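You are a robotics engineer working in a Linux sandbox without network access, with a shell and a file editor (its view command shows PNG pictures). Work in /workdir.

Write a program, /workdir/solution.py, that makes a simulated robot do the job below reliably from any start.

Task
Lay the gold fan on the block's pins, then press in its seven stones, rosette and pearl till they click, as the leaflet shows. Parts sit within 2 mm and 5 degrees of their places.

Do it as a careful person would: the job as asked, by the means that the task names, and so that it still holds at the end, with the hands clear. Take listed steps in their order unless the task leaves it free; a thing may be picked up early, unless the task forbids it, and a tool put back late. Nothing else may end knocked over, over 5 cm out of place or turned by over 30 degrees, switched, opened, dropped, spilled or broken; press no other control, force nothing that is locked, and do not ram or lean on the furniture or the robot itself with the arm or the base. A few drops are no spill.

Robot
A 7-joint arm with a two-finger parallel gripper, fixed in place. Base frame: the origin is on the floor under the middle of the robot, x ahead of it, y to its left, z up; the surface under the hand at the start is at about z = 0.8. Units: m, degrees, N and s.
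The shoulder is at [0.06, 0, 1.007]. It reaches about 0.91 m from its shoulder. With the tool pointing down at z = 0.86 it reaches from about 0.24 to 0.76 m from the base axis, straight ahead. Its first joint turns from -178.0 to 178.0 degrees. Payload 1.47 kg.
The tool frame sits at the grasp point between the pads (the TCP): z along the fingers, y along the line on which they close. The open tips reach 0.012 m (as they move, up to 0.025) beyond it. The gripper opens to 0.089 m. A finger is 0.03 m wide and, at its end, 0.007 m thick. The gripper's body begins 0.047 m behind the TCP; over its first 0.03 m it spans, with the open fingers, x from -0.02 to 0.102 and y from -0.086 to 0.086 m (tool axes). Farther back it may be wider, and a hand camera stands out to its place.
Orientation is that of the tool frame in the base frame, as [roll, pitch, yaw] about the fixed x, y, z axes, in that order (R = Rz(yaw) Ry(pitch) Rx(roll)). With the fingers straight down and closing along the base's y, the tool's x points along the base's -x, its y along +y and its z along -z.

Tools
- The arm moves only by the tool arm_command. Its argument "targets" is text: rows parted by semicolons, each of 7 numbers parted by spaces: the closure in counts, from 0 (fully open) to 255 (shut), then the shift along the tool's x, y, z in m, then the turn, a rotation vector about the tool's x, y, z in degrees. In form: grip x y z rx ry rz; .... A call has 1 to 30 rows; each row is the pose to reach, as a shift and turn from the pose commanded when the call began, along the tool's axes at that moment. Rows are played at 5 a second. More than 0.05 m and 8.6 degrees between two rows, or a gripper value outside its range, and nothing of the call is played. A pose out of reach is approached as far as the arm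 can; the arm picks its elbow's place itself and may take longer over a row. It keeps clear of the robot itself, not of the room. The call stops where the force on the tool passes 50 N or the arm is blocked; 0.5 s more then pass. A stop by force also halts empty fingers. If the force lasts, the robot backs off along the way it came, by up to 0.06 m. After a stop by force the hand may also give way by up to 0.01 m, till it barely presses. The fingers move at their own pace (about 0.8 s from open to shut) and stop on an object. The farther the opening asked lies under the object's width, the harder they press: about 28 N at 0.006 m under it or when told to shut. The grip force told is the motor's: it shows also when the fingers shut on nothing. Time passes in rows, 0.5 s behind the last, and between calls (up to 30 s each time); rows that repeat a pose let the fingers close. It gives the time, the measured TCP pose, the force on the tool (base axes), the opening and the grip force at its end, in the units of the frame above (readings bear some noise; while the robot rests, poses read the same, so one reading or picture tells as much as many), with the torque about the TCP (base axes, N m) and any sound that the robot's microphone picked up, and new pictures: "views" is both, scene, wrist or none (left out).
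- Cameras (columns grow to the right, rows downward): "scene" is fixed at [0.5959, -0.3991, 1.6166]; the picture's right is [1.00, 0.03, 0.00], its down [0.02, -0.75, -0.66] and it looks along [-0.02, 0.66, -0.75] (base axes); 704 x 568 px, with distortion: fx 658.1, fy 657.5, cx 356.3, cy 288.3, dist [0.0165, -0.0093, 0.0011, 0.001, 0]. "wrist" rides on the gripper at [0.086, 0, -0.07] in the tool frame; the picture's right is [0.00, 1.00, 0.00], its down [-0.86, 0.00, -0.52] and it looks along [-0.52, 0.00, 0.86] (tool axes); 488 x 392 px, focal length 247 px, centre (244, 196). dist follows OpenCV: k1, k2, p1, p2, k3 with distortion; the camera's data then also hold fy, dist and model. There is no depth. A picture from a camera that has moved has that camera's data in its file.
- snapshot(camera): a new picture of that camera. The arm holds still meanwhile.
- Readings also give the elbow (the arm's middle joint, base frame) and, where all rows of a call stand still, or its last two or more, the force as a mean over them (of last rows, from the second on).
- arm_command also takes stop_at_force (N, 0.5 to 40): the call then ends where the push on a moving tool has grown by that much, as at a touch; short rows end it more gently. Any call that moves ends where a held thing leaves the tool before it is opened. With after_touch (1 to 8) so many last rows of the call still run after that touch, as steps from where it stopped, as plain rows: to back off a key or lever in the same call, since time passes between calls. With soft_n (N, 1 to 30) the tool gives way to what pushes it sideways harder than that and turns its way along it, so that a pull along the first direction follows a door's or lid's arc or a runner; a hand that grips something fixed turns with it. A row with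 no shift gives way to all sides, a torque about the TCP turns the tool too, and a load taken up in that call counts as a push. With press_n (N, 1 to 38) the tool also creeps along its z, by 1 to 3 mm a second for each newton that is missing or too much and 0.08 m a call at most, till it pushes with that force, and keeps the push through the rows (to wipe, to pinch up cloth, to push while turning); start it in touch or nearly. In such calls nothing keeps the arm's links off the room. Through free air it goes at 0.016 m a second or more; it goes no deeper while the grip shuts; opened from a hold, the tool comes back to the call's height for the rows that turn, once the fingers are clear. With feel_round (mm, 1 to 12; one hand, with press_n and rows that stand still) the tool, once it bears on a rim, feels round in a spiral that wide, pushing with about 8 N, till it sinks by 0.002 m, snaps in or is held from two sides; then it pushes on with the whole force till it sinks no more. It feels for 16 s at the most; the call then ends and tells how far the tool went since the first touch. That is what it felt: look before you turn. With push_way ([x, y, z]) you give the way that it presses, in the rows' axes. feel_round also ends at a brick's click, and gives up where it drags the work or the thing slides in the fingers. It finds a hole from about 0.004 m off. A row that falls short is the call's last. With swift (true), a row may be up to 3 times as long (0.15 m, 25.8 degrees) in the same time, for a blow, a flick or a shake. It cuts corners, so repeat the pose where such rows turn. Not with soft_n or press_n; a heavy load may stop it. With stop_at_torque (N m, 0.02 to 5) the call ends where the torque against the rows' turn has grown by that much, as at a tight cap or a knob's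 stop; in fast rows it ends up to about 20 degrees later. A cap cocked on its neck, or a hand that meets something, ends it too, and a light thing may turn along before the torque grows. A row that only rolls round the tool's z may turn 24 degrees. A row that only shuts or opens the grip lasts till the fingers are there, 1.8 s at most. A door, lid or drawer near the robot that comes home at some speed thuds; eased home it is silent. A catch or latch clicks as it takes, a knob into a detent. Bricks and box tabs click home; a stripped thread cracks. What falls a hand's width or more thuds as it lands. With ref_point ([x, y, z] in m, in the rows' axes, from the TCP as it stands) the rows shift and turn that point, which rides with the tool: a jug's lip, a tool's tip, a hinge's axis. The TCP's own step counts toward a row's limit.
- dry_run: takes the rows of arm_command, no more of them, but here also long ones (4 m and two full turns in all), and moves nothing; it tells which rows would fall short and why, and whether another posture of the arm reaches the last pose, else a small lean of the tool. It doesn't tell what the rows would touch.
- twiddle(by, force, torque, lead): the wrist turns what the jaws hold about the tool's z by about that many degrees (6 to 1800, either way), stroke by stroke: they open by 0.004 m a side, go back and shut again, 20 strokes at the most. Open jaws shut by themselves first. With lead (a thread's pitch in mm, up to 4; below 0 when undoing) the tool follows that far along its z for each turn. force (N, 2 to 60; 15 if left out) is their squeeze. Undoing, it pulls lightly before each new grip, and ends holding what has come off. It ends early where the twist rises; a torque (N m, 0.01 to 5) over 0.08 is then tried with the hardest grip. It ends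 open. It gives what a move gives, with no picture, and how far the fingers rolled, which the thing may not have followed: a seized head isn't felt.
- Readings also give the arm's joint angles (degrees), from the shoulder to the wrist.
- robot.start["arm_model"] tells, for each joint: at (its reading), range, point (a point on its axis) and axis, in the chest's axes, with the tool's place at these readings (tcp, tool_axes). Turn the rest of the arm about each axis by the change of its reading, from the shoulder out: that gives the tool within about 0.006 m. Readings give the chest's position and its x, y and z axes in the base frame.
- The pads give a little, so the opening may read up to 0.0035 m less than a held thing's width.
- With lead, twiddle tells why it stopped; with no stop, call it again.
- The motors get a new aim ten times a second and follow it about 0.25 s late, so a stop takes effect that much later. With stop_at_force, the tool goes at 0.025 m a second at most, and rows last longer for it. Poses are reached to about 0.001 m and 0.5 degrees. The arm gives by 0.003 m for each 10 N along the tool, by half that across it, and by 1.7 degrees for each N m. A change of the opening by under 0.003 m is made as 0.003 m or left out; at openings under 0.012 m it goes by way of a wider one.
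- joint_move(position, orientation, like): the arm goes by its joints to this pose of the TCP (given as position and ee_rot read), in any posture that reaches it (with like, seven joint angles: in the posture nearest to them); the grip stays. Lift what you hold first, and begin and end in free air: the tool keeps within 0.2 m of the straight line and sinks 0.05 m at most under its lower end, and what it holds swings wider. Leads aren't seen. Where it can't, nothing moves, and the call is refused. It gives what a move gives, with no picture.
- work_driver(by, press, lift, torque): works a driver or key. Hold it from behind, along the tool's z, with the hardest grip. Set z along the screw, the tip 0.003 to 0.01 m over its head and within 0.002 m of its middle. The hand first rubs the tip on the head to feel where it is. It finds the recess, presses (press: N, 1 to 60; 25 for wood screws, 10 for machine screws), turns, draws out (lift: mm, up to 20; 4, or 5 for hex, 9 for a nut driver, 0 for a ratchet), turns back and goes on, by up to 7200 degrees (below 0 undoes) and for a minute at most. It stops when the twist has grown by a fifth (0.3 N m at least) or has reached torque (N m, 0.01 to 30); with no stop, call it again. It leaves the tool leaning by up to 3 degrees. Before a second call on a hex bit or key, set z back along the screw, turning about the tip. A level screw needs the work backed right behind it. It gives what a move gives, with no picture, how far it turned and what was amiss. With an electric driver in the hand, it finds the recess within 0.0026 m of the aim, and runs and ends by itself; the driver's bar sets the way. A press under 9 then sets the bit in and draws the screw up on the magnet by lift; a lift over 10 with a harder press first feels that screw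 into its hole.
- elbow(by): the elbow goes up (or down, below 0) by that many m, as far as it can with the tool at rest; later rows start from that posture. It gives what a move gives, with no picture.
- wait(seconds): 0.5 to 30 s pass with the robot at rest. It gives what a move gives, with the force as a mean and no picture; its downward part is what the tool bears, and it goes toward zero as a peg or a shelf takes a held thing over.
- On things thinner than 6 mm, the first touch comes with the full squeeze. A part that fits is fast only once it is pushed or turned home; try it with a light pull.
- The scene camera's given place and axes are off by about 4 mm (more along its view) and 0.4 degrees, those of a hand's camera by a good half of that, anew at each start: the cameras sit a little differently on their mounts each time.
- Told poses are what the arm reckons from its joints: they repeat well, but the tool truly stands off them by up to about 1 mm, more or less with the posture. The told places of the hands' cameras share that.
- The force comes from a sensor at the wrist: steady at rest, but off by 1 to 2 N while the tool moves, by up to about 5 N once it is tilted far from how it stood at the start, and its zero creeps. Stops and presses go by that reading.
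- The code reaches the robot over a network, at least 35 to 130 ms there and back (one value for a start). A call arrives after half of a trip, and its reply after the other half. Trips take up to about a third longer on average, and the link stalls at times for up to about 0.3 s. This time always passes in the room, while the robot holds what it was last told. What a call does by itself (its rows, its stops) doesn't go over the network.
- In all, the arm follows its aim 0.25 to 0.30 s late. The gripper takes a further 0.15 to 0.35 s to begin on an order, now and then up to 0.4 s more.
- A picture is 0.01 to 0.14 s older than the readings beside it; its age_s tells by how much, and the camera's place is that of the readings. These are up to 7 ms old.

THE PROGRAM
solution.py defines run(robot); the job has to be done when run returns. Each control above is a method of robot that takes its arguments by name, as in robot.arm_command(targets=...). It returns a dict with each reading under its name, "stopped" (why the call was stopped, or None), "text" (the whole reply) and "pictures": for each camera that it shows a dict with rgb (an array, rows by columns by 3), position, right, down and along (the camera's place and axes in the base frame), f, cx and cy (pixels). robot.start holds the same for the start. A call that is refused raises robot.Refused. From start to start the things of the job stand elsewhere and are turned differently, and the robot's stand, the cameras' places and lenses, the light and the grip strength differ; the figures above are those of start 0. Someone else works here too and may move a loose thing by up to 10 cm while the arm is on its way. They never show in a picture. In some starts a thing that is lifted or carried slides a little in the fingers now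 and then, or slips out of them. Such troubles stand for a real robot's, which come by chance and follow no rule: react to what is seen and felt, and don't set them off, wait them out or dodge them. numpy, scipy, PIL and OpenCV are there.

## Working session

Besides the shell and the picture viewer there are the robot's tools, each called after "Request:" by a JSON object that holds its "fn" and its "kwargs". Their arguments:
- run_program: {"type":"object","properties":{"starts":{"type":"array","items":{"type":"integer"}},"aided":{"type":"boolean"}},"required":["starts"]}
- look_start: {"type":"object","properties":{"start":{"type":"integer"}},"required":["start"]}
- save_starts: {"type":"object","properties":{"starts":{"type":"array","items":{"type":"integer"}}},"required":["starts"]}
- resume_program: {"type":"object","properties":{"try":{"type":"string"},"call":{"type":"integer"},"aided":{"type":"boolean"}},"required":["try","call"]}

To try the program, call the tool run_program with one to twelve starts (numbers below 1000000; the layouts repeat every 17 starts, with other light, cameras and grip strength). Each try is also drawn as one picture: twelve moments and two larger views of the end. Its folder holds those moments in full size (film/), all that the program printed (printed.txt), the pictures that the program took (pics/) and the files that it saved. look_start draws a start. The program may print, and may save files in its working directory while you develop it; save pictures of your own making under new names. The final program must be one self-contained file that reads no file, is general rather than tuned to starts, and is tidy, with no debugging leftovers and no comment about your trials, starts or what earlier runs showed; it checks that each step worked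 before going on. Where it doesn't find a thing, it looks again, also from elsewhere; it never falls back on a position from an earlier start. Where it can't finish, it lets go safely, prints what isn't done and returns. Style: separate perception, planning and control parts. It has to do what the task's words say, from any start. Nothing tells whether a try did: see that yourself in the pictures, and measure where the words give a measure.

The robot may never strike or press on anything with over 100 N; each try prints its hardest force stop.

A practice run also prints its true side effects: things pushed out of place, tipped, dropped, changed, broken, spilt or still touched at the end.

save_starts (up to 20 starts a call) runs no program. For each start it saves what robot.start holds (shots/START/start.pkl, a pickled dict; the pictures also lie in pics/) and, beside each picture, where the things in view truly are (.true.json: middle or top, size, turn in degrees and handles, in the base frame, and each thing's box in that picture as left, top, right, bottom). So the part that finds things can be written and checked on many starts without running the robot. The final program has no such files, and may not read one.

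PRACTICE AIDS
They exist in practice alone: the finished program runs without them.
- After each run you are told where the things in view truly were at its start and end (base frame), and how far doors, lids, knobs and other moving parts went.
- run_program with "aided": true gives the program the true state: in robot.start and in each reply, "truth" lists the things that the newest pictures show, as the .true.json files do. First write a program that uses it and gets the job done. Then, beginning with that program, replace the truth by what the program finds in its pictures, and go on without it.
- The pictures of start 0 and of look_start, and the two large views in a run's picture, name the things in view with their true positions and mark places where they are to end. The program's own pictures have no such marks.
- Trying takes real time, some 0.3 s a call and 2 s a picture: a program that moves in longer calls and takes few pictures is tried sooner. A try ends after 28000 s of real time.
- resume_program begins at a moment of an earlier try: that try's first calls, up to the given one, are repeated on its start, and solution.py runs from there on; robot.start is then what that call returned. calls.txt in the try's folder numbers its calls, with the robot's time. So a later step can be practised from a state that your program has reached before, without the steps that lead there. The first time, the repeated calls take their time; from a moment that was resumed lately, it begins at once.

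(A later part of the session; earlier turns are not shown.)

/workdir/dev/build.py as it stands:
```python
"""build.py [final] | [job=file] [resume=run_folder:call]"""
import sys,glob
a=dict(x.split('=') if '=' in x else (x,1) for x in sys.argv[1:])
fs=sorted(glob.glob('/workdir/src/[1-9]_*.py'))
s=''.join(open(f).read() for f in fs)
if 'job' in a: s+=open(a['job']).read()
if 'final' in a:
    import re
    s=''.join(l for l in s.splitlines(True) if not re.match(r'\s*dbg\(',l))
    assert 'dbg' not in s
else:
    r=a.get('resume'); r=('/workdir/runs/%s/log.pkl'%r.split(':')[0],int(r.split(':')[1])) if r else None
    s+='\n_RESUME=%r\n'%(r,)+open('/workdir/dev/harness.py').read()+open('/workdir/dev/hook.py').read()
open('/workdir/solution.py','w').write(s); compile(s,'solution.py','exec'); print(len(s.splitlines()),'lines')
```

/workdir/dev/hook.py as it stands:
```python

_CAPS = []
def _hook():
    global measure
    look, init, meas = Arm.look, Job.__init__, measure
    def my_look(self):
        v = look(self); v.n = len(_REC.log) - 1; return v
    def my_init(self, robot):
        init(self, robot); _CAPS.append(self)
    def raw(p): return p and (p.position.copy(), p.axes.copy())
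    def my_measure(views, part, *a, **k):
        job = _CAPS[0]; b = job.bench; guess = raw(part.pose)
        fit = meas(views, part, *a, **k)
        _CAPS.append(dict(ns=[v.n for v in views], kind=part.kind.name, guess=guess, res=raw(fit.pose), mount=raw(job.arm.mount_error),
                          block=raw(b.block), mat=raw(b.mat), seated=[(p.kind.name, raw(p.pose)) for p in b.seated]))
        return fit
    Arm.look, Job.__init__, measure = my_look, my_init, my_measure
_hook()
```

```bash
cd /workdir && cat src/3_planning.py
```

```text
# =============================================================================
# Planning
# =============================================================================

SHOULDER = np.array([0.06, 0.0, 1.007])
WIDEST_SWIVEL = 130   # of the camera from straight outwards; past it the elbow swings round
SIDE_SWIVEL = 70      # here the camera sees the fan best, and the hand can lean far without the wrist flipping
EASY_REACH, LONGEST_REACH = 0.628, 0.645   # from the shoulder to the middle of the wrist


def fingers_down(camera_heading, lean=0.0):
    """Tool axes; lean points the fingers that far towards the camera's side."""
    return turn(0, 0, camera_heading) @ np.diag([1.0, -1, -1]) @ turn(0, lean, 0)


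def bearing(point):
    return heading(np.subtract(point, SHOULDER))


def swivel(tool):
    return wrap(tool.yaw - bearing(tool.position))


def stretch(tool):
    """The distance from the shoulder to the middle of the wrist."""
    flange = tool((0, 0, -0.247))
    outwards = (flange - SHOULDER) * (1, 1, 0)
    wrist = flange - 0.076 * unit(outwards - tool.axes[:, 2] * (outwards @ tool.axes[:, 2]))
    return np.linalg.norm(wrist - SHOULDER)


def within_reach(tool, longest=EASY_REACH):
    """The more the hand leans, the less it may swivel, so that the wrist stays on the robot's side."""
    lean = 180 - tool.tilt
    return abs(swivel(tool)) <= WIDEST_SWIVEL - lean and 0.2 < stretch(tool) < longest


def filled(corners, spacing):
    """A grid of points that fills a box."""
    axes = [np.linspace(low, high, int(np.ceil((high - low) / step / MM)) + 1)
            for low, high, step in zip(corners.min(axis=0), corners.max(axis=0), spacing)]
    return np.stack(np.meshgrid(*axes), -1).reshape(-1, 3)


@functools.lru_cache(maxsize=64)
def hand_points(opening):
    """Points of the hand in the tool's frame, and the margin that each is to keep."""
    section = [(0, 24), (0, 12), (0, 0), (3.5, 0), *np.linspace((7, 0), (17, 13), 7), (19, 25)]
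    fingers = np.array([(x * MM, side * (opening / 2 + out * MM), tip_reach(opening) - back * MM)
                        for x in range(-15, 16, 3) for side in (-1, 1) for out, back in section])
    groups = ([(fingers, 1 * MM)]
              + [(filled(piece, (10, 10, 20)), 4 * MM) for piece in link_boxes(opening)]
              + [(filled(piece, (20, 20, 40)), 10 * MM) for piece in BODY_BOXES])
    return (np.vstack([points for points, _ in groups]),
            np.concatenate([np.full(len(points), margin) for points, margin in groups]))


class Obstacles:
    """The bench's things as upright prisms, each a top height and a sideways distance."""

    def __init__(self, bench, without=None):
        self.bench, self.prisms = bench, []
        self._add_box(bench.block, BLOCK, 0)
        for pin in PINS:
            self._add_post(bench.block(pin), PIN_RADIUS, PIN_HEIGHT)
        if bench.mat:
            self._add_box(bench.mat, MAT, 0)
        if bench.fan:
            self._add_fan_plate(bench.fan.pose)
        for part in bench.loose:
            if part is not without and part.trust > 0.25:
                self._add_part(part)
        for part in bench.seated:   # these are fast, so the hand may pass closer over them
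            dome = 0 if part.kind in (FAN, ROSETTE) else 0.8 * part.kind.radius
            self._add_post(part.pose.position, part.kind.radius, part.kind.height - 1 * MM, dome)
        self.prisms.append((np.inf, lambda points: inset(bench.frame.local(points), HAND_AREA)))

    def _add_box(self, pose, corners, top):
        self.prisms.append((pose.position[2] + top, lambda points: -inset(pose.local(points), corners)))

    def _add_post(self, foot, radius, height, dome=0.0):
        def from_post(points):
            up = np.clip((points[:, 2] - foot[2] - height - 2 * MM) / dome + 1, 0, 1) if dome else 0
            return np.linalg.norm(points[:, :2] - foot[:2], axis=1) - radius * np.sqrt(1 - up ** 2)

        self.prisms.append((foot[2] + height, from_post))

    def _add_part(self, part):
        if part.kind is FAN or part.pose.tilt < 8:
            self._add_post(part.pose.position, part.kind.radius, part.kind.height)
        else:
            body = part.body() - part.grip_point
            self._add_post(part.grip_point, np.linalg.norm(body[:, :2], axis=1).max(), body[:, 2].max())

    def _add_fan_plate(self, pose):
        def from_plate(points):
            local = pose.local(points)
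            return np.maximum(beyond_plate(local), 10 * (local[:, 2] - PLATE_TOP - 0.5 * MM))

        self.prisms.append((pose(FAN.body)[:, 2].max() + PLATE_TOP, from_plate))
        self.prisms.append((pose.position[2] + RIM_TOP - 1.5 * MM,   # the fingertips may touch the sockets' rims
                            lambda points: beyond(pose.local(points), SOCKETS) - 3 * MM))

    def _from_leaflet(self, points):
        local = self.bench.leaflet.local(points)
        foot, right, top = LEAFLET_FACE[:3]
        front = (local - foot) @ unit(np.cross(right - foot, top - foot))
        return np.maximum(np.abs(local[:, 0]) - right[0], np.maximum(front, foot[1] - local[:, 1]))

    def gap(self, points, margins, berth=1 * MM):
        """The least sideways room that is left beyond the points' margins; the leaflet gets a berth as well."""
        lowest = points[:, 2] - margins
        if lowest.min() < TABLE_Z:
            return -1.0
        leaflet = (TABLE_Z + LEAFLET[:, 2].max() + berth, lambda under: self._from_leaflet(under) - berth)
        room = 1.0
        for top, distance in self.prisms + [leaflet] * bool(self.bench.leaflet):
            under = lowest < top
            if under.any():
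                room = min(room, (distance(points[under]) - margins[under]).min())
        return room

    def hand_gap(self, tool, opening, extra=0.0, berth=1 * MM):
        points, margins = hand_points(round(opening, 3))
        return self.gap(tool(points), margins + extra, berth)


@dataclass
class Grasp:
    tool: Pose
    opening: float   # on the way in
    direct: bool     # it can take the part straight to its place


AMPLE_ROOM = 6 * MM
RELEASE_SPARE = 6 * MM
GRIP_DEPTH = 3 * MM     # of the fingertips beyond the grip point
CARRY_HEIGHT = 21 * MM  # just clears the loose parts
TRAVEL_BERTH = 12 * MM  # from the leaflet, once the hand is under way


def holding_pose(part, camera_heading, offset, depth, lean):
    """The tool's pose that has the part's grip point offset along the pads' width."""
    axes = fingers_down(camera_heading, lean)
    return Pose(part.grip_point - axes @ (offset, 0, tip_reach(2 * part.kind.radius) - depth), axes)


def gripped(part, tool):
    """The part in the tool's frame, once the pads have centred it and squared it up."""
    pose = tool.inverse() @ part.pose
    grip_point, axis = pose(UP * part.kind.grip_height) * (1, 0, 1), pose.axes[:, 2]
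    squared = unit(axis * ((1, 0, 1) if abs(axis[1]) < 0.7 else (0, 1, 0)))
    axes = Rotation.align_vectors([squared], [axis])[0].as_matrix() @ pose.axes
    return Part(part.kind, Pose(grip_point - axes @ UP * part.kind.grip_height, axes))


@functools.lru_cache(maxsize=8)
def leaning_hand(width):
    """The leans at which a part may be set down, the way up at each, and how low the hand reaches."""
    leans = np.arange(-32, 61)
    ups = np.array([fingers_down(0, lean)[2] for lean in leans])
    lowest = [(points @ ups.T - margins[:, None]).min(axis=0)
              for points, margins in map(hand_points, (width, width + RELEASE_SPARE))]
    return leans, ups, np.min(lowest, axis=0) - 0.3 * MM


def plan_stance(held):
    """How to set a held part down: so that it stands or, failing that, so that it lies on its side.

    Gives the cost of that, and the surface under it as a pose in the tool's frame.
    """
    leans, ups, hand_floor = leaning_hand(2 * held.kind.radius)
    part_floor = (held.body() @ ups.T).min(axis=0)
    fall = np.maximum(part_floor - hand_floor, 0)
    tilts = np.degrees(np.arccos(np.clip(ups @ held.pose.axes[:, 2], -1, 1)))
    costs = MM * (np.interp(tilts, (0, 33, 45, 80, 89, 100, 130), (0, 6, 20, 20, 15, 18, 40)) + 0.02 * np.abs(leans)) + fall
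    best = np.argmin(costs)
    ground = held.grip_point + ups[best] * (part_floor[best] - fall[best] - held.grip_point @ ups[best])
    return costs[best], Pose(ground, fingers_down(0, leans[best]).T)


def grasp_turns(part):
    """(camera heading, cost) of the ways to turn the hand on a part."""
    if part.kind is FAN:   # pads that face the plate keep it from drooping
        return [(part.pose.yaw + angle, abs(wrap(angle, 180)) / 20 * MM) for angle in range(0, 360, 10)]
    if 15 < part.pose.tilt < 165:   # a pad on either side of it is best
        return [(heading(part.pose.axes[:, 2]) + angle, min(abs(wrap(angle, 180)), 30) / 10 * MM)
                for angle in range(0, 360, 15)]
    return [(part.pose.yaw + angle, abs(wrap(angle, 30)) * MM * (part.kind is ROSETTE))   # a pad on two petals
            for angle in range(0, 360, 6)]


def grasp_options(part, depths, leans, righting):
    """(cost, tool pose, grip) of the ways to hold a part, the cheapest first; equal grips suit a place alike.

    righting says that the way in which it can then be set down counts too.
    """
    options = []
    for offset, depth, lean in itertools.product(MM * np.array([0, 5, -5, 8, -8, 10, -10, 12, -12]), depths, leans):
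        grip_cost = (offset / (5.8 * MM)) ** 2 + ((max(depths) - depth) / (2.2 * MM)) ** 2 + abs(lean) / 6
        for camera_heading, cost in grasp_turns(part):
            tool = holding_pose(part, camera_heading, offset, depth, lean)
            if righting:
                cost += plan_stance(Part(part.kind, tool.inverse() @ part.pose))[0]
            grip = (round(wrap(camera_heading - part.pose.yaw, part.kind.period or 1)), offset, depth, lean)
            options.append((cost + grip_cost * MM, tool, grip))
    return sorted(options, key=lambda option: option[0])


def posture_cost(tool, best_swivels=(0,)):
    off = min(abs(swivel(tool) - best) for best in best_swivels)
    return off / 150 * MM + max(stretch(tool) - EASY_REACH, 0) / 3


def plan_seat(obstacles, kind, place, in_hand, leeway=0.0, best_swivels=(SIDE_SWIVEL, -SIDE_SWIVEL)):
    """(merit, tool pose) of the roomiest way to bring a held part to a place, or (-1, None).

    leeway is the room that is kept spare, for a part that comes to sit differently in the fingers.
    """
    best = (-1.0, None)
    tools = [place @ Pose.flat((0, 0, 0), angle) @ in_hand.inverse()
             for angle in range(0, 360, int(kind.period) or 6)]
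    for cost, tool in sorted(((posture_cost(tool, best_swivels), tool) for tool in tools), key=lambda pair: pair[0]):
        if AMPLE_ROOM - cost > best[0] and within_reach(tool.shifted(UP * 0.02), LONGEST_REACH - 4 * leeway):
            room = min(obstacles.hand_gap(tool, 2 * kind.radius + spare) for spare in (0, RELEASE_SPARE))
            merit = min(room, AMPLE_ROOM) - cost
            if room > leeway - 0.7 * MM and merit > best[0]:
                best = (merit, tool)
    return best


def best_grasp(obstacles, part, place, options, dislike):
    """The roomiest of the options that also lets the part be brought to the place, if there is one."""
    best, best_merit, at_place = None, -0.5, {}
    for cost, tool, grip in options:
        if AMPLE_ROOM - cost <= best_merit:
            break
        cost += posture_cost(tool) + dislike(tool)
        if AMPLE_ROOM - cost <= best_merit or not (within_reach(tool) and within_reach(tool.shifted(UP * 0.05))):
            continue
        width = 2 * part.kind.radius
        if part.kind is not FAN and part.pose.tilt > 15:
            width = max(width, 2 * np.abs(tool.local(part.body())[:, 1]).max())
        if obstacles.hand_gap(tool, width) < 0:
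            continue
        gaps = [(obstacles.hand_gap(tool, width + spare), spare) for spare in (12 * MM, 8 * MM, 5 * MM)]
        room, spare = max((min(gap + MM, spare / 2) if gap > 0 else -1, spare) for gap, spare in gaps)
        if place and room - cost > best_merit:
            if grip not in at_place:
                at_place[grip] = plan_seat(obstacles, part.kind, place, tool.inverse() @ part.pose, 0.7 * MM)[0]
            room = min(room, at_place[grip] + 2 * MM)
        if room - cost > best_merit:
            best, best_merit = Grasp(tool, width + spare, bool(place)), room - cost
    return best


def plan_grasp(bench, part, place, misses, near=None):
    """A grasp that suits the place or, failing that, one to move the part to a better spot.

    misses are the tool poses of grasps that have just failed, and near is one to prefer.
    """
    def dislike(tool):
        like_misses = sum(abs(wrap(tool.yaw - miss.yaw, 180)) < 20 for miss in misses)
        return like_misses * 3 * MM + (1 * MM if near and abs(wrap(tool.yaw - near.yaw)) > 4 else 0)

    obstacles, grasp = Obstacles(bench, without=part), None
    misses = [miss for miss in misses if np.linalg.norm((miss.position - part.grip_point)[:2]) < 0.03]
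    in_the_open = part.kind is FAN or not bench.on_block(part)
    if place and in_the_open and bench.stands_level(part) and not misses:
        options = grasp_options(part, (GRIP_DEPTH,), (0, 4, 8, 12), False)
        grasp = best_grasp(obstacles, part, place, options, dislike)
    if grasp:
        return grasp
    leans = (0, 8, 14, 20, 26, 33, 42) + ((-6, -12, -20) if part.pose.tilt > 15 else ())
    options = grasp_options(part, MM * np.array([6, 4.5, 3, 2]), leans, in_the_open and part.pose.tilt > 15)
    return best_grasp(obstacles, part, None, options, dislike)


def plan_put_down(bench, held, tool):
    """The tool's pose that sets the held part on the nearest level, open spot, or None.

    A part that will lie is left with its top to the side, from where it can be stood up next.
    """
    obstacles, stance = Obstacles(bench), plan_stance(held)[1]
    top = stance.inverse() @ held.pose
    if top.tilt > 45:
        best_swivels = [wrap(side - heading(top.axes[:, 2])) for side in (SIDE_SWIVEL, -SIDE_SWIVEL)]
    else:
        best_swivels = [np.copysign(SIDE_SWIVEL if stance.tilt < 165 else 0, swivel(tool))]
    spots = bench.frame(filled(SPARE_AREA, (10, 10, 1)))
    spots = spots[np.argsort(np.linalg.norm((spots - tool(held.grip_point))[:, :2], axis=1))]
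    spots[:, 2] = bench.level(spots)
    sole = stance.local(held.body()) * (1, 1, 0)
    for room, yaw in itertools.product((1.3, 1.1), (tool.yaw, bearing(tool.position))):
        around = lathe([(radius, 0) for radius in np.linspace(0, 25 * room ** 2, 5)], sides=16)
        for spot in spots[spots[:, 2] < bench.block.position[2]]:
            place = Pose.flat(spot, yaw)
            points, farther = place(np.vstack([sole * room, around]) + UP * MM), spot + unit(spot - SHOULDER) * 0.01
            if (within_reach(Pose(farther + UP * 0.1, fingers_down(bearing(spot))))
                    and inset(bench.frame.local(points), SPARE_AREA).min() > -0.02 * (held.kind is FAN)
                    and (held.kind is FAN or np.ptp(bench.level(place(sole * 1.5 * room))) == 0)
                    and obstacles.gap(points + UP * MAT_HEIGHT, np.zeros(len(points))) > 2 * MM):
                goal = plan_seat(obstacles, held.kind, place, stance, 5 * MM, best_swivels)[1]
                if goal and (stance.tilt > 150 or room < 1.2 or abs(swivel(goal) - best_swivels[0]) < 20):
                    return goal
    return None


def between(start, goal, longest=0.04, widest=7.5):
    """Tool poses in even steps up to the goal; the camera never swings past the robot's side."""
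    first, last = (bearing(tool.position) + swivel(tool) for tool in (start, goal))
    rest = turn(0, 0, -first) @ start.axes
    tip = Rotation.from_matrix(rest.T @ turn(0, 0, -last) @ goal.axes).as_rotvec(degrees=True)
    shift = goal.position - start.position
    count = int(np.ceil(max(np.linalg.norm(shift) / longest,
                            (abs(last - first) + np.linalg.norm(tip)) / widest, 1)))
    return [Pose(start.position + share * shift,
                 turn(0, 0, first + share * (last - first)) @ rest @ turn(*(share * tip)))
            for share in np.arange(1, count + 1) / count]


def climb_over(obstacles, corners, opening, load):
    """Tool poses along the corners, each lifted over what stands in its way."""
    def clear(tool, extra, berth):
        return (obstacles.hand_gap(tool, opening, extra, berth) > 0
                and (load is None or obstacles.gap(tool(load), np.full(len(load), 5 * MM), berth) > 0))

    def lift_needed(tool, from_end):
        least = 0 if load is None else max(TABLE_Z + CARRY_HEIGHT - tool(load)[:, 2].min(), 0)
        lifts = least + MM * np.array([0, 3, 6, 9, 13, 18, 24, 32, 45, 60, 80, 110, 150, 210])
        berth = min(0.25 * from_end, TRAVEL_BERTH)
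        return next((lift for extra in (4 * MM, 0) for lift in lifts
                     if clear(tool.shifted(UP * lift), extra, berth)), 1.0)

    step = (12 if load is None else 4) * MM
    line = corners[:1] + [tool for a, b in zip(corners, corners[1:]) for tool in between(a, b, step, 2.5)]
    index = np.arange(len(line))
    ramp = 0.7 * step * np.maximum(np.abs(index[:, None] - index) - 3, 0)
    needed = [lift_needed(tool, step * min(count, len(line) - 1 - count)) for count, tool in enumerate(line)]
    return [tool.shifted(UP * lift) for tool, lift in zip(line, (needed - ramp).max(axis=1))]


def plan_route(obstacles, start, goal, opening, load=None):
    """Waypoints of a clear way, straight or by the bench's front, whichever is lower; a repeated one is a pause.

    A load (points in the tool's frame) is carried low and slowly, so that it stays put if it slips out.
    """
    def in_lane(tool, y):
        spot = obstacles.bench.frame.local(tool.position)
        return Pose(obstacles.bench.frame((spot[0], min(spot[1], y), spot[2])), tool.axes)

    low, high = sorted((start.position[2], goal.position[2]))
    best, lowest = None, np.inf
    for rise in (0.04, 0) if load is None else (0,):
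        first, last = (Pose((*tool.position[:2], max(tool.position[2], min(high, low + rise)) if load is None else low),
                            tool.axes) for tool in (start, goal))
        turn_there = [Pose(last.position, axes) for axes in (first.axes, fingers_down(first.yaw), fingers_down(last.yaw))]
        lanes = [[in_lane(first, y), in_lane(last, y)] for y in (-0.06, -0.12)]
        for via in ([], *lanes, turn_there):
            line = climb_over(obstacles, [first, *via, last], opening, load)
            top = max(tool.position[2] for tool in line)
            if max(map(stretch, line)) < max(LONGEST_REACH, stretch(start)) + 2 * MM and top < lowest - 0.015:
                best, lowest = [line[0], *line[:-1:3], line[-1], line[-1], goal], top
            if lowest < high + (0.05 if load is None else 0.025):
                return best
    return best


def viewpoint(point, height, camera_heading, ahead=0.0, lean=0.0):
    """The tool's pose that has the camera this high, and the point this far ahead of it."""
    axes = fingers_down(camera_heading, lean)
    camera = point + UP * height + turn(0, 0, camera_heading) @ (ahead, 0, 0)
    return Pose(camera - axes @ CAMERA_MOUNT.position, axes)


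def plan_look(bench, point, heights, camera_heading, ahead, opening):
    """A clear pose for looking at a point, with the camera as near to that heading as can be."""
    obstacles = Obstacles(bench)
    for lean, height, off in itertools.product((0, 15), heights, (0, 30, -30, 60, -60, 90, -90, 135, -135, 180)):
        tool = viewpoint(point, height, camera_heading + off, ahead, lean)
        if within_reach(tool) and obstacles.hand_gap(tool, opening, extra=8 * MM) > 0:
            return tool
    return None


def along_bench(frame, spot, height, side=1):
    """A look along the bench from over a spot of the bench's frame."""
    point = np.append(frame((*spot, 0))[:2], TABLE_Z)
    outwards = bearing(point)
    return viewpoint(point, height, outwards + np.clip(wrap(frame.yaw + 90 + 90 * side - outwards), -105, 105))


def survey_poses(frame):
    return [along_bench(frame, (x, -0.06), 0.3) for x in (-0.2, 0.0, 0.22)]


def search_poses(bench, around):
    """Looks for a missing part: round the point where it last was, then all over from both sides."""
    poses = [] if around is None else [
        plan_look(bench, around, (0.24, 0.3), bearing(around) + side, 0.05, FULL_OPENING / 2) for side in (90, -90)]
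    poses += survey_poses(bench.frame)
    poses += [along_bench(bench.frame, spot, 0.22, side=-1)
              for spot in ((0.46, -0.1), (0.3, -0.1), (0.14, -0.1), (0.0, 0.05), (-0.05, -0.1))]
    obstacles = Obstacles(bench)
    return [tool for tool in poses
            if tool and within_reach(tool) and obstacles.hand_gap(tool, FULL_OPENING, extra=8 * MM) > 0]


def sweep_poses(start):
    """High looks all round the robot's front, the nearest first."""
    for outwards in sorted(range(-120, 121, 30), key=lambda angle: abs(angle - bearing(start))):
        yield Pose(SHOULDER + turn(0, 0, outwards) @ (0.4, 0, 0.14), fingers_down(outwards + 90))
```

```bash
cd /workdir && cat src/4_arm.py src/5_job.py
```

```text
# =============================================================================
# Control
# =============================================================================

class Trouble(Exception):
    """A step did not work out."""


class Arm:
    """The robot's controls in terms of poses in the base frame."""

    def __init__(self, robot):
        self.robot, self.reading = robot, robot.start
        self.closure = 0
        self.mount_error = Pose()
        self.snaps = 0

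    @property
    def pose(self):
        axes = Rotation.from_euler("xyz", self.reading["ee_rot"], degrees=True).as_matrix()
        return Pose(self.reading["position"], axes)

    @property
    def opening(self):
        return self.reading["grip_width"]

    @property
    def twisted(self):
        """Whether the wrist has flipped into its other posture, in which it reaches less far."""
        roll, bend = self.reading["joint angles"][4:6]
        return abs(roll) > 90 or bend < 0

    def call(self, control, **arguments):
        try:
            return getattr(self.robot, control)(**arguments)
        except self.robot.Refused as refusal:
            raise Trouble(f"the robot refused: {refusal}") from refusal

    def play(self, poses, start=None, **options):
        """One call with a row for each pose; gives why it stopped, or None."""
        start, rows = (start or self.pose).inverse(), []
        for pose in poses:
            step = start @ pose
            numbers = (*step.position, *Rotation.from_matrix(step.axes).as_rotvec(degrees=True))
            rows.append(" ".join([str(self.closure), *(f"{number:.5f}" for number in numbers)]))
        self.reading = self.call("arm_command", targets="; ".join(rows), **options)
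        self.snaps += any(sound in str(self.reading.get("heard")) for sound in ("snap", "click"))
        return self.reading["stopped"]

    def follow(self, waypoints, longest=0.045):
        """Go through the waypoints in free air."""
        rows = [row for a, b in zip([self.pose, *waypoints], waypoints) for row in between(a, b, longest)]
        rows.append(rows[-1])
        for chunk in np.array_split(np.array(rows), -(-len(rows) // 23)):
            self.move(chunk)

    def move(self, poses, start=None):
        if self.play(poses, start):
            raise Trouble("the arm " + self.reading["stopped"].split(";")[0])

    def nudge(self, goal, start=None):
        """Go exactly to a pose close by; the arm ignores tiny steps, so it takes a detour."""
        detour = goal.shifted(MM * np.array([3, 3, 3]))
        self.move([*between(start or self.pose, detour, 0.02), detour, goal, goal, goal], start)

    def feel(self, shift, force):
        """Move by the shift until something is touched; tells whether it was."""
        return bool(self.play(between(self.pose, self.pose.shifted(shift), 3 * MM), stop_at_force=force))

    def press(self, force):
        """Push straight down until the force is reached, then ease off.

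        The arm bends outwards under load, so its aim goes inwards as well.
        """
        way = -UP - 0.28 * unit((self.pose.position - SHOULDER) * (1, 1, 0))
        self.play([self.pose.shifted(way * step * 1.6 * MM) for step in range(1, 31)], stop_at_force=force)

    def set_opening(self, opening):
        self.closure = int(np.clip(round(255 * (1 - opening / FULL_OPENING)), 0, 255))
        self.play([self.pose] * 2)

    def straighten_to(self, tool):
        """Go to a pose by the joints, with the elbow up in the arm's plane."""
        self.reading = self.call(
            "joint_move", position=tool.position.tolist(),
            orientation=Rotation.from_matrix(tool.axes).as_euler("xyz", degrees=True).tolist(),
            like=[bearing(tool.position), 20, 0, 100, 0, 70, -swivel(tool)])

    def look(self):
        picture = self.call("snapshot", camera="wrist")["pictures"]["wrist"]
        return View(picture, self.opening, self.mount_error)


class Job:
    """The steps of the job, each checked before the next."""

    def __init__(self, robot):
        self.robot, self.arm = robot, Arm(robot)
        self.bench = None
        self.held = None        # a Part whose pose is in the tool's frame
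        self.held_width = 0.0   # the opening when it was gripped
        self.last_seen = None   # where the part that is being worked on last was
        self.misses = []        # the tool poses of the grasps that have failed since the last good one
        self.block_sides = itertools.cycle((0, 180, 60, 120))

    # --- Moving ---

    def route_to(self, goal):
        return plan_route(Obstacles(self.bench), self.arm.pose, goal, self.arm.opening, self.held and self.held.body())

    def go(self, goal):
        if goal is None:
            raise Trouble("there is no room for the hand")
        route = self.route_to(goal)
        if route is None:
            raise Trouble("there is no clear way")
        self.arm.follow(route, 0.02 if self.held else 0.045)
        if np.linalg.norm(self.arm.pose.position - goal.position) > 5 * MM:
            raise Trouble("the arm fell short")

    def rise(self, height):
        self.arm.follow([self.arm.pose.shifted(UP * height)], 0.02)

    def look_at(self, point, heights, camera_heading, ahead):
        self.go(plan_look(self.bench, point, heights, camera_heading, ahead, self.arm.opening))
        return self.arm.look()

    # --- Getting to know the bench ---

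    def find_block(self):
        """Roughly, from the first pictures or else from a sweep round the robot."""
        pictures, here = self.robot.start["pictures"], self.arm.pose.position
        views = [View(pictures["scene"]), View(pictures["wrist"], self.arm.opening)]
        self.arm.straighten_to(Pose((*here[:2], max(here[2], TABLE_Z + 0.3)), fingers_down(bearing(here) + 90)))
        for tool in [None, *sweep_poses(here)]:
            if tool:
                self.arm.follow([tool])
                views = [self.arm.look()]
            block = best_block(views)
            if block:
                return block
        raise Trouble("the block is nowhere to be seen")

    def survey(self):
        rough, views = self.find_block(), []
        for tool in survey_poses(facing_robot(rough)):
            self.arm.follow([tool])
            views.append(self.arm.look())
        self.bench = bench = Bench(fit_block(views, best_block(views) or rough, (10, 10, 0, 0, 0, 3)).pose)
        bench.leaflet = find_leaflet(views, bench.frame)
        any(bench.note_fan(view) for view in views)
        self.calibrate()
        for view in views:
            view.camera = view.told @ self.arm.mount_error
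        bench.leaflet, bench.mat = find_leaflet(views, bench.frame), find_mat(views, bench.frame)
        self.measure_block()
        for view in views:
            bench.note(view)
        dbg('leaflet', bench.leaflet and bench.frame.local(bench.leaflet.position) * 1000, 'mat', bench.mat and bench.frame.local(bench.mat.position) * 1000, [(p.kind.name[:3], round(float(p.trust), 1)) for p in bench.loose])

    def calibrate(self):
        """Find how the hand camera sits on its mount, by looking at the fan from three sides."""
        for _ in range(4):
            views, fits = [], []
            for side in (100, 0, -100):
                middle = self.seek(FAN).pose((0, 0.025, 0))
                view = self.look_at(middle, (0.17, 0.22), bearing(middle) + side, 0.06)
                if not self.bench.note_fan(view):
                    self.bench.loose.remove(self.bench.fan)
                    continue
                views.append(view)
                fits.append(fit_fan([view], self.bench.fan.pose, (5, 5, 3, 1, 1, 3)))
            if len(views) == 3:
                mount_error, pose, disagreement = calibrate_mount(views, fits)
                dbg('mount', mount_error.position * 1000, disagreement * 1000, [round(f.support, 2) for f in fits], P(pose))
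                if disagreement < 1 * MM and np.linalg.norm(mount_error.position) < 10 * MM:
                    self.arm.mount_error, self.bench.fan.pose = mount_error, pose
                    return
        raise Trouble("the looks at the fan disagree")

    def measure_block(self):
        bench = self.bench
        for side in itertools.islice(self.block_sides, 4):
            view = self.look_at(bench.block(BLOCK.mean(axis=0) * (1, 1, 0)), (0.17, 0.22), bench.frame.yaw + side, 0.07)
            fit = fit_block([view], best_block([view]) or bench.block, (5, 5, 0, 0, 0, 2),
                            bench.fan.solids() if bench.fan else [])
            dbg('block', P(fit.pose), fit.support, fit.count)
            if fit.support > 0.55:
                bench.block, bench.frame = pins_to_front(view, fit.pose), facing_robot(fit.pose)
                return
        raise Trouble("the block's edges do not show")

    # --- Finding a part ---

    def seek(self, kind):
        """The likeliest loose part of a kind, after looking about if one is missing."""
        bench, views = self.bench, []
        for tool in search_poses(bench, self.last_seen):
            route = bench.lacks(kind) and self.route_to(tool)
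            if route:
                self.arm.follow(route)
                views.append(self.arm.look())
                (bench.note_fan if kind is FAN else bench.note)(views[-1])
        if bench.lacks(kind) and len(views) > 4:
            bench.leaflet = find_leaflet(views, bench.frame) or bench.leaflet
        part = bench.likeliest(kind, self.arm.pose.position)
        if not part:
            raise Trouble(f"no {kind.name} is to be seen")
        return part

    def approach(self, part, place):
        """Measure a part from two sides, stop over it and give the grasp, or None if there is none."""
        kind, bench, arm = part.kind, self.bench, self.arm
        self.last_seen = part.pose.position
        grasp = plan_grasp(bench, part, place, self.misses)
        camera_heading = grasp.tool.yaw if grasp else bearing(part.pose.position)
        arm.set_opening(grasp.opening if grasp else 2 * kind.radius)
        if kind is FAN:
            views = [self.look_at(part.pose((0, 0.025, 0)), (0.17, 0.22), camera_heading, 0.06)]
        else:
            views = [self.look_at(part.pose.position, (0.14, 0.18, 0.24), camera_heading, 0.015)]
        shows = part in ([bench.note_fan(views[0])] if kind is FAN else bench.note(views[0]))
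        for _ in range(4):
            fit = shows and measure(views, part, bench)
            if not fit or min(fit.shares, default=0) < 0.3:
                bench.forget(part)
                raise Trouble(f"the {kind.name} is not where it was")
            dbg(kind.name, len(views), P(fit.pose), fit.support, fit.count, 'level', bench.level(fit.pose.position) * 1000)
            part.pose = fit.pose
            grasp = plan_grasp(bench, part, place, self.misses, near=arm.pose)
            if not grasp or len(views) > 1 and Pose(axes=arm.pose.axes.T @ grasp.tool.axes).angle < 20:
                break
            self.go(grasp.tool.shifted(UP * 0.025))
            views[1:] = [arm.look()]
            bench.note(views[1])
            part.pose = fit.pose
        return grasp

    # --- Handling a part ---

    def grip(self, part, grasp):
        arm, kind = self.arm, part.kind
        dbg('grasp', P(grasp.tool), grasp.opening * 1000, grasp.direct, grasp.tool.local(part.grip_point) * 1000)
        if abs(arm.opening - grasp.opening) > 1.5 * MM:
            arm.set_opening(grasp.opening)
        arm.nudge(grasp.tool.shifted(UP * 0.015))
        self.misses.append(grasp.tool)
        if arm.feel(-UP * 0.015, 5) and arm.pose.local(part.grip_point)[2] > tip_reach(2 * kind.radius) - 1.5 * MM:
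            raise Trouble(f"the fingers met something over the {kind.name}")
        arm.set_opening(0)
        if abs(arm.opening - 2 * kind.radius) > 4.5 * MM:
            raise Trouble(f"the fingers closed to {arm.opening / MM:.0f} mm instead of on the {kind.name}")
        self.held, self.held_width = gripped(part, arm.look().tool), arm.opening
        self.bench.forget(part)
        self.rise(0.012)
        self.misses.clear()

    @property
    def slipped(self):
        return self.held and self.arm.opening < self.held.kind.radius

    def check_hold(self, view):
        """Bring the held part's pose up to date; it may have slid in the fingers."""
        if self.slipped:
            raise Trouble(f"the {self.held.kind.name} has slipped out")
        fit = measure_held(view, self.held, turned=abs(self.arm.opening - self.held_width) > 0.25 * MM)
        dbg('held', self.held.pose.position * 1000, '->', view.tool.local(fit.pose.position) * 1000, fit.pose.tilt, fit.support, fit.count)
        if fit.support > 0.45:
            self.held.pose = view.tool.inverse() @ fit.pose

    def release(self):
        """Let the held part go, and give it with its pose in the base frame."""
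        part, self.held = Part(self.held.kind, self.arm.pose @ self.held.pose, trust=2.0), None
        self.arm.set_opening(self.arm.opening + RELEASE_SPARE)
        return part

    def put_down(self):
        """Stand the held part on an open spot close by."""
        goal = plan_put_down(self.bench, self.held, self.arm.pose)
        dbg('spot', goal and P(goal), goal and swivel(goal), plan_stance(self.held)[0] * 1000, (plan_stance(self.held)[1].inverse() @ self.held.pose).tilt)
        self.go(goal and goal.shifted(UP * 0.008))
        self.arm.feel(-UP * 0.016, 3)
        part = self.release()
        part.pose = resting(part, self.bench, direction=part.pose.yaw)
        self.bench.loose.append(part)
        dbg('joints', self.arm.reading['joint angles'])
        self.rise(0.022)
        self.go(plan_look(self.bench, part.pose.position, (0.14, 0.18, 0.24), goal.yaw, 0.015, self.arm.opening))

    def untwist(self):
        if self.arm.twisted:
            dbg('untwist', self.arm.reading['joint angles'])
            high = next(sweep_poses(self.arm.pose.position))
            self.arm.follow([self.arm.pose.shifted(UP * 0.1), high])
            self.arm.straighten_to(high)

    def fetch(self, kind, place):
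        """End up holding a part of this kind in a way that suits the place.

        It may first have to be stood up or moved to an open spot, or have a neighbour moved out of the way.
        """
        for _ in range(6):
            self.untwist()
            wanted = part = self.seek(kind)
            grasp = self.approach(part, place)
            if not grasp:
                part = self.bench.neighbour(wanted)
                grasp = part and self.approach(part, None)
            if not grasp:
                self.bench.forget(wanted)
                raise Trouble(f"the {kind.name} cannot be gripped where it lies")
            self.grip(part, grasp)
            if grasp.direct:
                return
            self.put_down()
        raise Trouble(f"the {kind.name} could not be taken up well")

    def bring_over(self, place, height):
        """Hold the part over a place, and give the view from there."""
        for _ in range(2):
            planned = self.held.pose
            tool = plan_seat(Obstacles(self.bench), self.held.kind, place, planned)[1]
            self.go(tool and tool.shifted(UP * height))
            self.arm.nudge(tool.shifted(UP * height))
            view = self.arm.look()
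            self.check_hold(view)
            if np.linalg.norm(self.held.pose.position - planned.position) < 3 * MM:
                break
        return view

    def lower(self, view, place, clear):
        """Line the held part up this far over the place and lower it; gives how high it stopped."""
        now = view.tool @ self.held.pose
        period = self.held.kind.period
        yaw = now.yaw + wrap(place.yaw - now.yaw, period) if period else now.yaw
        self.arm.nudge(Pose.flat(place.position + UP * clear, yaw) @ self.held.pose.inverse(), view.tool)
        self.arm.feel(-UP * (clear + 6 * MM), 6)
        if self.slipped:
            raise Trouble(f"the {self.held.kind.name} has slipped out")
        return self.arm.pose(self.held.pose.position)[2] - place.position[2]

    def push_home(self, part):
        """Press on the top of a part with the shut fingers; tells whether it is home."""
        arm, snaps = self.arm, self.arm.snaps
        self.rise(0.016)
        arm.set_opening(0)
        top, tip = part.pose(UP * (part.kind.height + SNAP_TRAVEL)), UP * tip_reach(0)
        arm.nudge(Pose(top + UP * 4 * MM - arm.pose.axes @ tip, arm.pose.axes))
        arm.feel(-UP * 0.01, 4)
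        high = arm.pose(tip)[2] - top[2]
        if not -2.5 * MM < high < 2 * MM:
            return False
        for force in (24, 34):
            arm.press(force)
            dbg('push', force, high * 1000, (arm.pose(tip)[2] - top[2]) * 1000, arm.snaps - snaps, arm.reading['wrist_force'])
            if arm.snaps > snaps:
                return True
        return high < -SNAP_TRAVEL / 2   # it was down already

    # --- The leaflet's steps ---

    def lay_fan(self):
        bench = self.bench
        self.fetch(FAN, bench.block)
        view = self.bring_over(bench.block, PIN_HEIGHT + 6 * MM)
        high = self.lower(view, bench.block, PIN_HEIGHT + 3 * MM)
        dbg('fan high', high * 1000)
        if high > 4 * MM:
            self.recover()
            self.measure_block()
            raise Trouble("the fan does not go over the pins")
        bench.loose.append(self.release())
        self.rise(0.05)
        fit = fit_fan([self.arm.look()], bench.block, (2, 2, 2, 2, 2, 2), look="bright")
        off = bench.block.inverse() @ fit.pose
        dbg('fan off', P(off), fit.support, fit.count)
        if fit.support < 0.4 or np.linalg.norm(off.position) > 3 * MM or off.tilt > 2.5 or abs(off.yaw) > 2.5:
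            raise Trouble("the fan does not lie flat on the pins")
        bench.forget(bench.fan)
        bench.seated.append(Part(FAN, Pose.flat((*fit.pose.position[:2], bench.block.position[2]), fit.pose.yaw)))

    def set_part(self, kind, spot):
        arm, bench = self.arm, self.bench
        self.fetch(kind, bench.fan.pose @ Pose(spot))
        view = self.bring_over(bench.fan.pose @ Pose(spot), 0.016)
        covers = [s for part in bench.seated[1:] for s in part.solids()] + [view.tool(s) for s in self.held.solids()]
        fit = fit_fan([view], bench.fan.pose, (1, 1, 0.2, 0, 0, 0.4), covers, look="bright")
        dbg('fan', (fit.pose.position - bench.fan.pose.position) * 1000, fit.pose.yaw - bench.fan.pose.yaw, fit.support, fit.count)
        place = (fit.pose if fit.support > 0.5 and fit.count > 60 else bench.fan.pose) @ Pose(spot)
        place.position[2] = bench.block.position[2] + spot[2]
        snaps = arm.snaps
        high = self.lower(view, place, 9 * MM if kind is ROSETTE else 6.5 * MM) - SNAP_TRAVEL
        dbg('high', high * 1000, arm.reading['wrist_force'])
        if kind is not ROSETTE and arm.snaps == snaps and high < 4 * MM:
            arm.press(20)
            dbg('pressed', (arm.pose(self.held.pose.position) - place.position) * 1000, arm.snaps - snaps, arm.reading['wrist_force'], arm.reading['stopped'][:30] if arm.reading['stopped'] else None)
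        if arm.snaps == snaps and high > 2.5 * MM:
            raise Trouble(f"the {kind.name} does not go into its place")
        part = self.release()
        part.pose = place
        if arm.snaps == snaps and not self.push_home(part):
            bench.loose.append(part)
            raise Trouble(f"the {kind.name} did not click")
        bench.seated.append(part)
        self.rise(0.02)

    # --- When things go wrong ---

    def recover(self):
        """Get the hand empty and clear."""
        if self.slipped:
            self.last_seen, self.held = self.arm.pose(self.held.pose.position), None
            self.last_seen[2] = TABLE_Z
        if self.held:
            self.rise(0.012)
            self.put_down()
        elif self.arm.pose.position[2] < TABLE_Z + 0.09:
            self.arm.set_opening(self.arm.opening + RELEASE_SPARE)
            self.rise(0.03)

    def attempt(self, step):
        """Do a step, beginning it anew after a trouble; tells whether it is done."""
        for tries in range(10):
            try:
                if tries:
                    self.recover()
                step()
                return True
            except Trouble as trouble:
                print(f"Trouble: {trouble}.")
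                dbg('trouble', trouble)
        return False

    def withdraw(self):
        """Set down whatever is still held, right where it is, and lift the hand clear."""
        if self.held and not self.slipped:
            any(self.arm.feel(-UP * 0.06, 3) for _ in range(4))
            self.release()
        self.rise(0.1)


def run(robot):
    job = Job(robot)
    steps = [("looking over the bench", job.survey), ("fan", job.lay_fan)]
    steps += [(kind.name, functools.partial(job.set_part, kind, spot)) for kind, spot in SETTINGS]
    while steps and job.attempt(steps[0][1]):
        steps.pop(0)
    job.attempt(job.withdraw)
    if steps:
        print("Not done: " + ", ".join(name for name, _ in steps) + ".")
    else:
        print("Done: the fan lies on its pins and all nine parts are pressed home.")
```

```bash
cd /workdir && cat dev/job7.py && python3 dev/build.py job=dev/job7.py
```

```text
_plain_run = run
def run(robot):
    import random
    rnd = random.Random(int(robot.start['position'][0]*1e6))
    victims = set(rnd.sample(range(10), 4)); state = dict(step=-1)
    follow, attempt = Arm.follow, Job.attempt
    def my_attempt(self, step):
        state['job'] = self; state['step'] = len(self.bench.seated) if self.bench else -1
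        return attempt(self, step)
    def my_follow(self, waypoints, longest=0.045):
        job = state['job']
        rows = [row for a, b in zip([self.pose, *waypoints], waypoints) for row in between(a, b, longest)]
        if not (job.held and state['step'] in victims and len(rows) > 8):
            return follow(self, waypoints, longest)
        victims.discard(state['step'])
        k = rnd.choice([rnd.randrange(1, len(rows) - 2), rnd.randrange(max(len(rows) - 9, 1), len(rows) - 2)])
        while k > 20:
            self.move(rows[:15]); rows = rows[15:]; k -= 15
        st = self.pose.inverse(); txt = []
        op = int(255*(1-(self.opening+.008)/FULL_OPENING))
        for i, p in enumerate(rows[:k+3]):
            s = st @ p
            txt.append(' '.join([str(255 if i < k else op)] + ['%.5f' % x for x in (*s.position, *Rotation.from_matrix(s.axes).as_rotvec(degrees=True))]))
        self.reading = robot.arm_command(targets='; '.join(txt)); self.closure = op
        follow(self, [self.pose.shifted(UP*.015)]); self.set_opening(0)
        dbg('DROP', job.held.kind.name, self.pose(job.held.pose.position)*1000, job.bench.block.local(self.pose(job.held.pose.position))*1000)
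        raise Trouble('test drop of ' + job.held.kind.name)
    Arm.follow, Job.attempt = my_follow, my_attempt
    _plain_run(robot)
    r = robot.snapshot(camera='wrist')
    T = r.get('truth'); T = T if isinstance(T, list) or T is None else T['things']
    print([(t['name'][:3], t.get('tilt')) for t in T or []])
1912 lines
```

Request:
{"fn": "run_program", "kwargs": {"starts": [48,54,50,45], "aided": true}}

```text
start 48: the program ran to its end; ended at 690 s after 357 calls; force stops 0; side effects: none; picture: runs/030_start48/film.png
truly, at the start (base frame, m): fan setting middle [0.285, 0.336, 0.807], turned -155.0 degrees; green stone middle [0.518, 0.123, 0.81], turned -39.0 degrees; blue stone middle [0.744, -0.02, 0.807], turned -77.0 degrees; purple stone middle [0.658, -0.01, 0.808], turned 58.0 degrees; red stone middle [0.484, 0.047, 0.808], turned 89.0 degrees; purple stone middle [0.533, 0.007, 0.808], turned -159.0 degrees; blue stone middle [0.591, 0.042, 0.81], turned 26.0 degrees; green stone middle [0.374, 0.292, 0.807], turned 120.0 degrees; rosette middle [0.471, 0.229, 0.808], turned -1.0 degrees; pearl middle [0.582, -0.053, 0.807], turned -147.0 degrees; leaflet middle [0.724, 0.193, 0.933], turned -45.0 degrees
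truly, at the end (base frame, m): fan setting middle [0.437, 0.352, 0.827], turned -45.0 degrees; green stone middle [0.397, 0.382, 0.83], turned -35.0 degrees; blue stone middle [0.418, 0.387, 0.83], turned -75.0 degrees; purple stone middle [0.439, 0.384, 0.831], turned -11.0 degrees; red stone middle [0.457, 0.372, 0.831], turned -165.0 degrees; purple stone middle [0.469, 0.354, 0.831], turned -36.0 degrees; blue stone middle [0.472, 0.333, 0.83], turned 101.0 degrees; green stone middle [0.467, 0.312, 0.83], turned 124.0 degrees; rosette middle [0.42, 0.335, 0.834], turned 165.0 degrees; pearl middle [0.42, 0.335, 0.844], turned -172.0 degrees; leaflet middle [0.724, 0.193, 0.933], turned -45.0 degrees; clamp nut middle [0.17, 0.643, 0.877], turned -45.0 degrees; pouring funnel middle [0.103, 0.6, 0.893], turned -45.0 degrees
truly, parts that move: left low cupboard door turns from 0 (shut) to 108 (open) degrees: 0 at the start, 0 to 0 on the way, 0 at the end; right low cupboard door turns from 0 (shut) to 108 (open) degrees: 0 at the start, 0 to 0 on the way, 0 at the end
Trouble: test drop of fan.
Trouble: test drop of purple stone.
Trouble: test drop of green stone.
Trouble: test drop of pearl.
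Done: the fan lies on its pins and all nine parts are pressed home.
[('fan', 0), ('gre', 0), ('blu', 0), ('pur', 0), ('red', 0), ('pur', 0), ('blu', 0), ('gre', 0), ('ros', 0), ('pea', 0), ('lea', 0), ('pou', 0)]

start 54: the program ran to its end; ended at 643 s after 322 calls; force stops 0; side effects: none; picture: runs/030_start54/film.png
truly, at the start (base frame, m): fan setting middle [0.347, 0.493, 0.807], turned 100.0 degrees; green stone middle [0.45, 0.301, 0.807], turned -149.0 degrees; blue stone middle [0.779, 0.104, 0.807], turned 2.0 degrees; purple stone middle [0.577, 0.268, 0.811], turned 162.0 degrees; red stone middle [0.669, 0.219, 0.811], turned 32.0 degrees; purple stone middle [0.515, 0.367, 0.808], turned 5.0 degrees; blue stone middle [0.485, 0.393, 0.807], turned 127.0 degrees; green stone middle [0.404, 0.397, 0.807], turned -50.0 degrees; rosette middle [0.561, 0.321, 0.809], turned -84.0 degrees; pearl middle [0.542, 0.193, 0.807], turned 116.0 degrees
truly, at the end (base frame, m): fan setting middle [0.509, 0.495, 0.827], turned -45.0 degrees; green stone middle [0.468, 0.524, 0.83], turned 79.0 degrees; blue stone middle [0.489, 0.53, 0.83], turned 155.0 degrees; purple stone middle [0.51, 0.526, 0.831], turned 147.0 degrees; red stone middle [0.528, 0.514, 0.831], turned -138.0 degrees; purple stone middle [0.54, 0.496, 0.831], turned 46.0 degrees; blue stone middle [0.543, 0.475, 0.83], turned 171.0 degrees; green stone middle [0.538, 0.454, 0.83], turned -25.0 degrees; rosette middle [0.491, 0.478, 0.834], turned 17.0 degrees; pearl middle [0.491, 0.478, 0.844], turned -157.0 degrees; leaflet middle [0.787, 0.339, 0.933], turned -46.0 degrees; clamp nut middle [0.241, 0.785, 0.877], turned -45.0 degrees; pouring funnel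 middle [0.173, 0.742, 0.893], turned -45.0 degrees
truly, parts that move: left low cupboard door turns from 0 (shut) to 108 (open) degrees: 0 at the start, 0 to 0 on the way, 0 at the end; right low cupboard door turns from 0 (shut) to 108 (open) degrees: 0 at the start, 0 to 0 on the way, 0 at the end
Trouble: test drop of red stone.
Trouble: test drop of purple stone.
Trouble: test drop of purple stone.
Trouble: test drop of green stone.
Done: the fan lies on its pins and all nine parts are pressed home.
[('fan', 0), ('gre', 0), ('blu', 0), ('pur', 0), ('red', 0), ('pur', 0), ('blu', 0), ('gre', 0), ('ros', 0), ('pea', 0), ('lea', 0), ('cla', 0), ('pou', 0)]

start 50: the program ran to its end; ended at 719 s after 359 calls; force stops 0; side effects: none; picture: runs/030_start50/film.png
truly, at the start (base frame, m): fan setting middle [0.232, 0.404, 0.807], turned -17.0 degrees; green stone middle [0.48, 0.181, 0.81], turned 117.0 degrees; blue stone middle [0.433, 0.12, 0.809], turned -7.0 degrees; purple stone middle [0.62, 0.012, 0.808], turned -7.0 degrees; red stone middle [0.618, 0.072, 0.808], turned -57.0 degrees; purple stone middle [0.375, 0.294, 0.808], turned 18.0 degrees; blue stone middle [0.527, 0.08, 0.81], turned 142.0 degrees; green stone middle [0.468, 0.253, 0.81], turned -137.0 degrees; rosette middle [0.427, 0.201, 0.809], turned -117.0 degrees; pearl middle [0.426, 0.264, 0.81], turned 83.0 degrees; leaflet middle [0.653, 0.264, 0.933], turned -45.0 degrees
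truly, at the end (base frame, m): fan setting middle [0.367, 0.423, 0.827], turned -45.0 degrees; green stone middle [0.396, 0.382, 0.83], turned 175.0 degrees; blue stone middle [0.347, 0.458, 0.83], turned -84.0 degrees; purple stone middle [0.369, 0.454, 0.831], turned -41.0 degrees; red stone middle [0.387, 0.443, 0.831], turned 78.0 degrees; purple stone middle [0.399, 0.424, 0.831], turned 75.0 degrees; blue stone middle [0.402, 0.403, 0.83], turned -147.0 degrees; green stone middle [0.327, 0.452, 0.83], turned -53.0 degrees; rosette middle [0.35, 0.406, 0.834], turned -13.0 degrees; pearl middle [0.35, 0.406, 0.844], turned -173.0 degrees; leaflet middle [0.653, 0.264, 0.933], turned -45.0 degrees
truly, parts that move: left low cupboard door turns from 0 (shut) to 108 (open) degrees: 0 at the start, 0 to 0 on the way, 0 at the end; right low cupboard door turns from 0 (shut) to 108 (open) degrees: 0 at the start, 0 to 0 on the way, 0 at the end
Trouble: test drop of fan.
Trouble: test drop of blue stone.
Trouble: test drop of blue stone.
Trouble: test drop of green stone.
Trouble: the green stone cannot be gripped where it lies.
Trouble: the green stone cannot be gripped where it lies.
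Trouble: the green stone cannot be gripped where it lies.
Done: the fan lies on its pins and all nine parts are pressed home.
[('fan', 0), ('gre', 0), ('blu', 0), ('pur', 0), ('red', 0), ('pur', 0), ('blu', 0), ('gre', 0), ('ros', 0), ('pea', 0), ('lea', 0)]

start 45: the program ran to its end; ended at 772 s after 392 calls; force stops 0; side effects: none; picture: runs/030_start45/film.png
truly, at the start (base frame, m): fan setting middle [0.301, 0.459, 0.807], turned -75.0 degrees; green stone middle [0.572, 0.217, 0.81], turned 77.0 degrees; blue stone middle [0.677, 0.134, 0.807], turned 109.0 degrees; purple stone middle [0.569, 0.086, 0.808], turned -4.0 degrees; red stone middle [0.538, 0.25, 0.811], turned 99.0 degrees; purple stone middle [0.458, 0.284, 0.811], turned 98.0 degrees; blue stone middle [0.623, 0.092, 0.807], turned -52.0 degrees; green stone middle [0.414, 0.358, 0.807], turned 157.0 degrees; rosette middle [0.528, 0.146, 0.806], turned 14.0 degrees; pearl middle [0.507, 0.274, 0.81], turned -16.0 degrees; leaflet middle [0.724, 0.335, 0.933], turned -45.0 degrees
truly, at the end (base frame, m): fan setting middle [0.438, 0.495, 0.827], turned -45.0 degrees; green stone middle [0.397, 0.524, 0.83], turned 77.0 degrees; blue stone middle [0.473, 0.475, 0.83], turned 52.0 degrees; purple stone middle [0.44, 0.526, 0.831], turned 132.0 degrees; red stone middle [0.458, 0.514, 0.831], turned -137.0 degrees; purple stone middle [0.47, 0.496, 0.831], turned -38.0 degrees; blue stone middle [0.418, 0.53, 0.83], turned 107.0 degrees; green stone middle [0.467, 0.454, 0.83], turned 158.0 degrees; rosette middle [0.421, 0.478, 0.834], turned -45.0 degrees; pearl middle [0.421, 0.478, 0.844], turned -160.0 degrees; leaflet middle [0.724, 0.335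, 0.933], turned -45.0 degrees; clamp nut middle [0.17, 0.785, 0.877], turned -45.0 degrees; pouring funnel middle [0.103, 0.742, 0.893], turned -45.0 degrees
truly, parts that move: left low cupboard door turns from 0 (shut) to 108 (open) degrees: 0 at the start, 0 to 0 on the way, 0 at the end; right low cupboard door turns from 0 (shut) to 108 (open) degrees: 0 at the start, 0 to 0 on the way, 0 at the end
Trouble: test drop of purple stone.
Trouble: test drop of blue stone.
Trouble: test drop of green stone.
Trouble: test drop of pearl.
Done: the fan lies on its pins and all nine parts are pressed home.
[('fan', 0), ('gre', 0), ('blu', 0), ('pur', 0), ('red', 0), ('pur', 0), ('blu', 0), ('gre', 0), ('ros', 0), ('pea', 0), ('lea', 0)]
```

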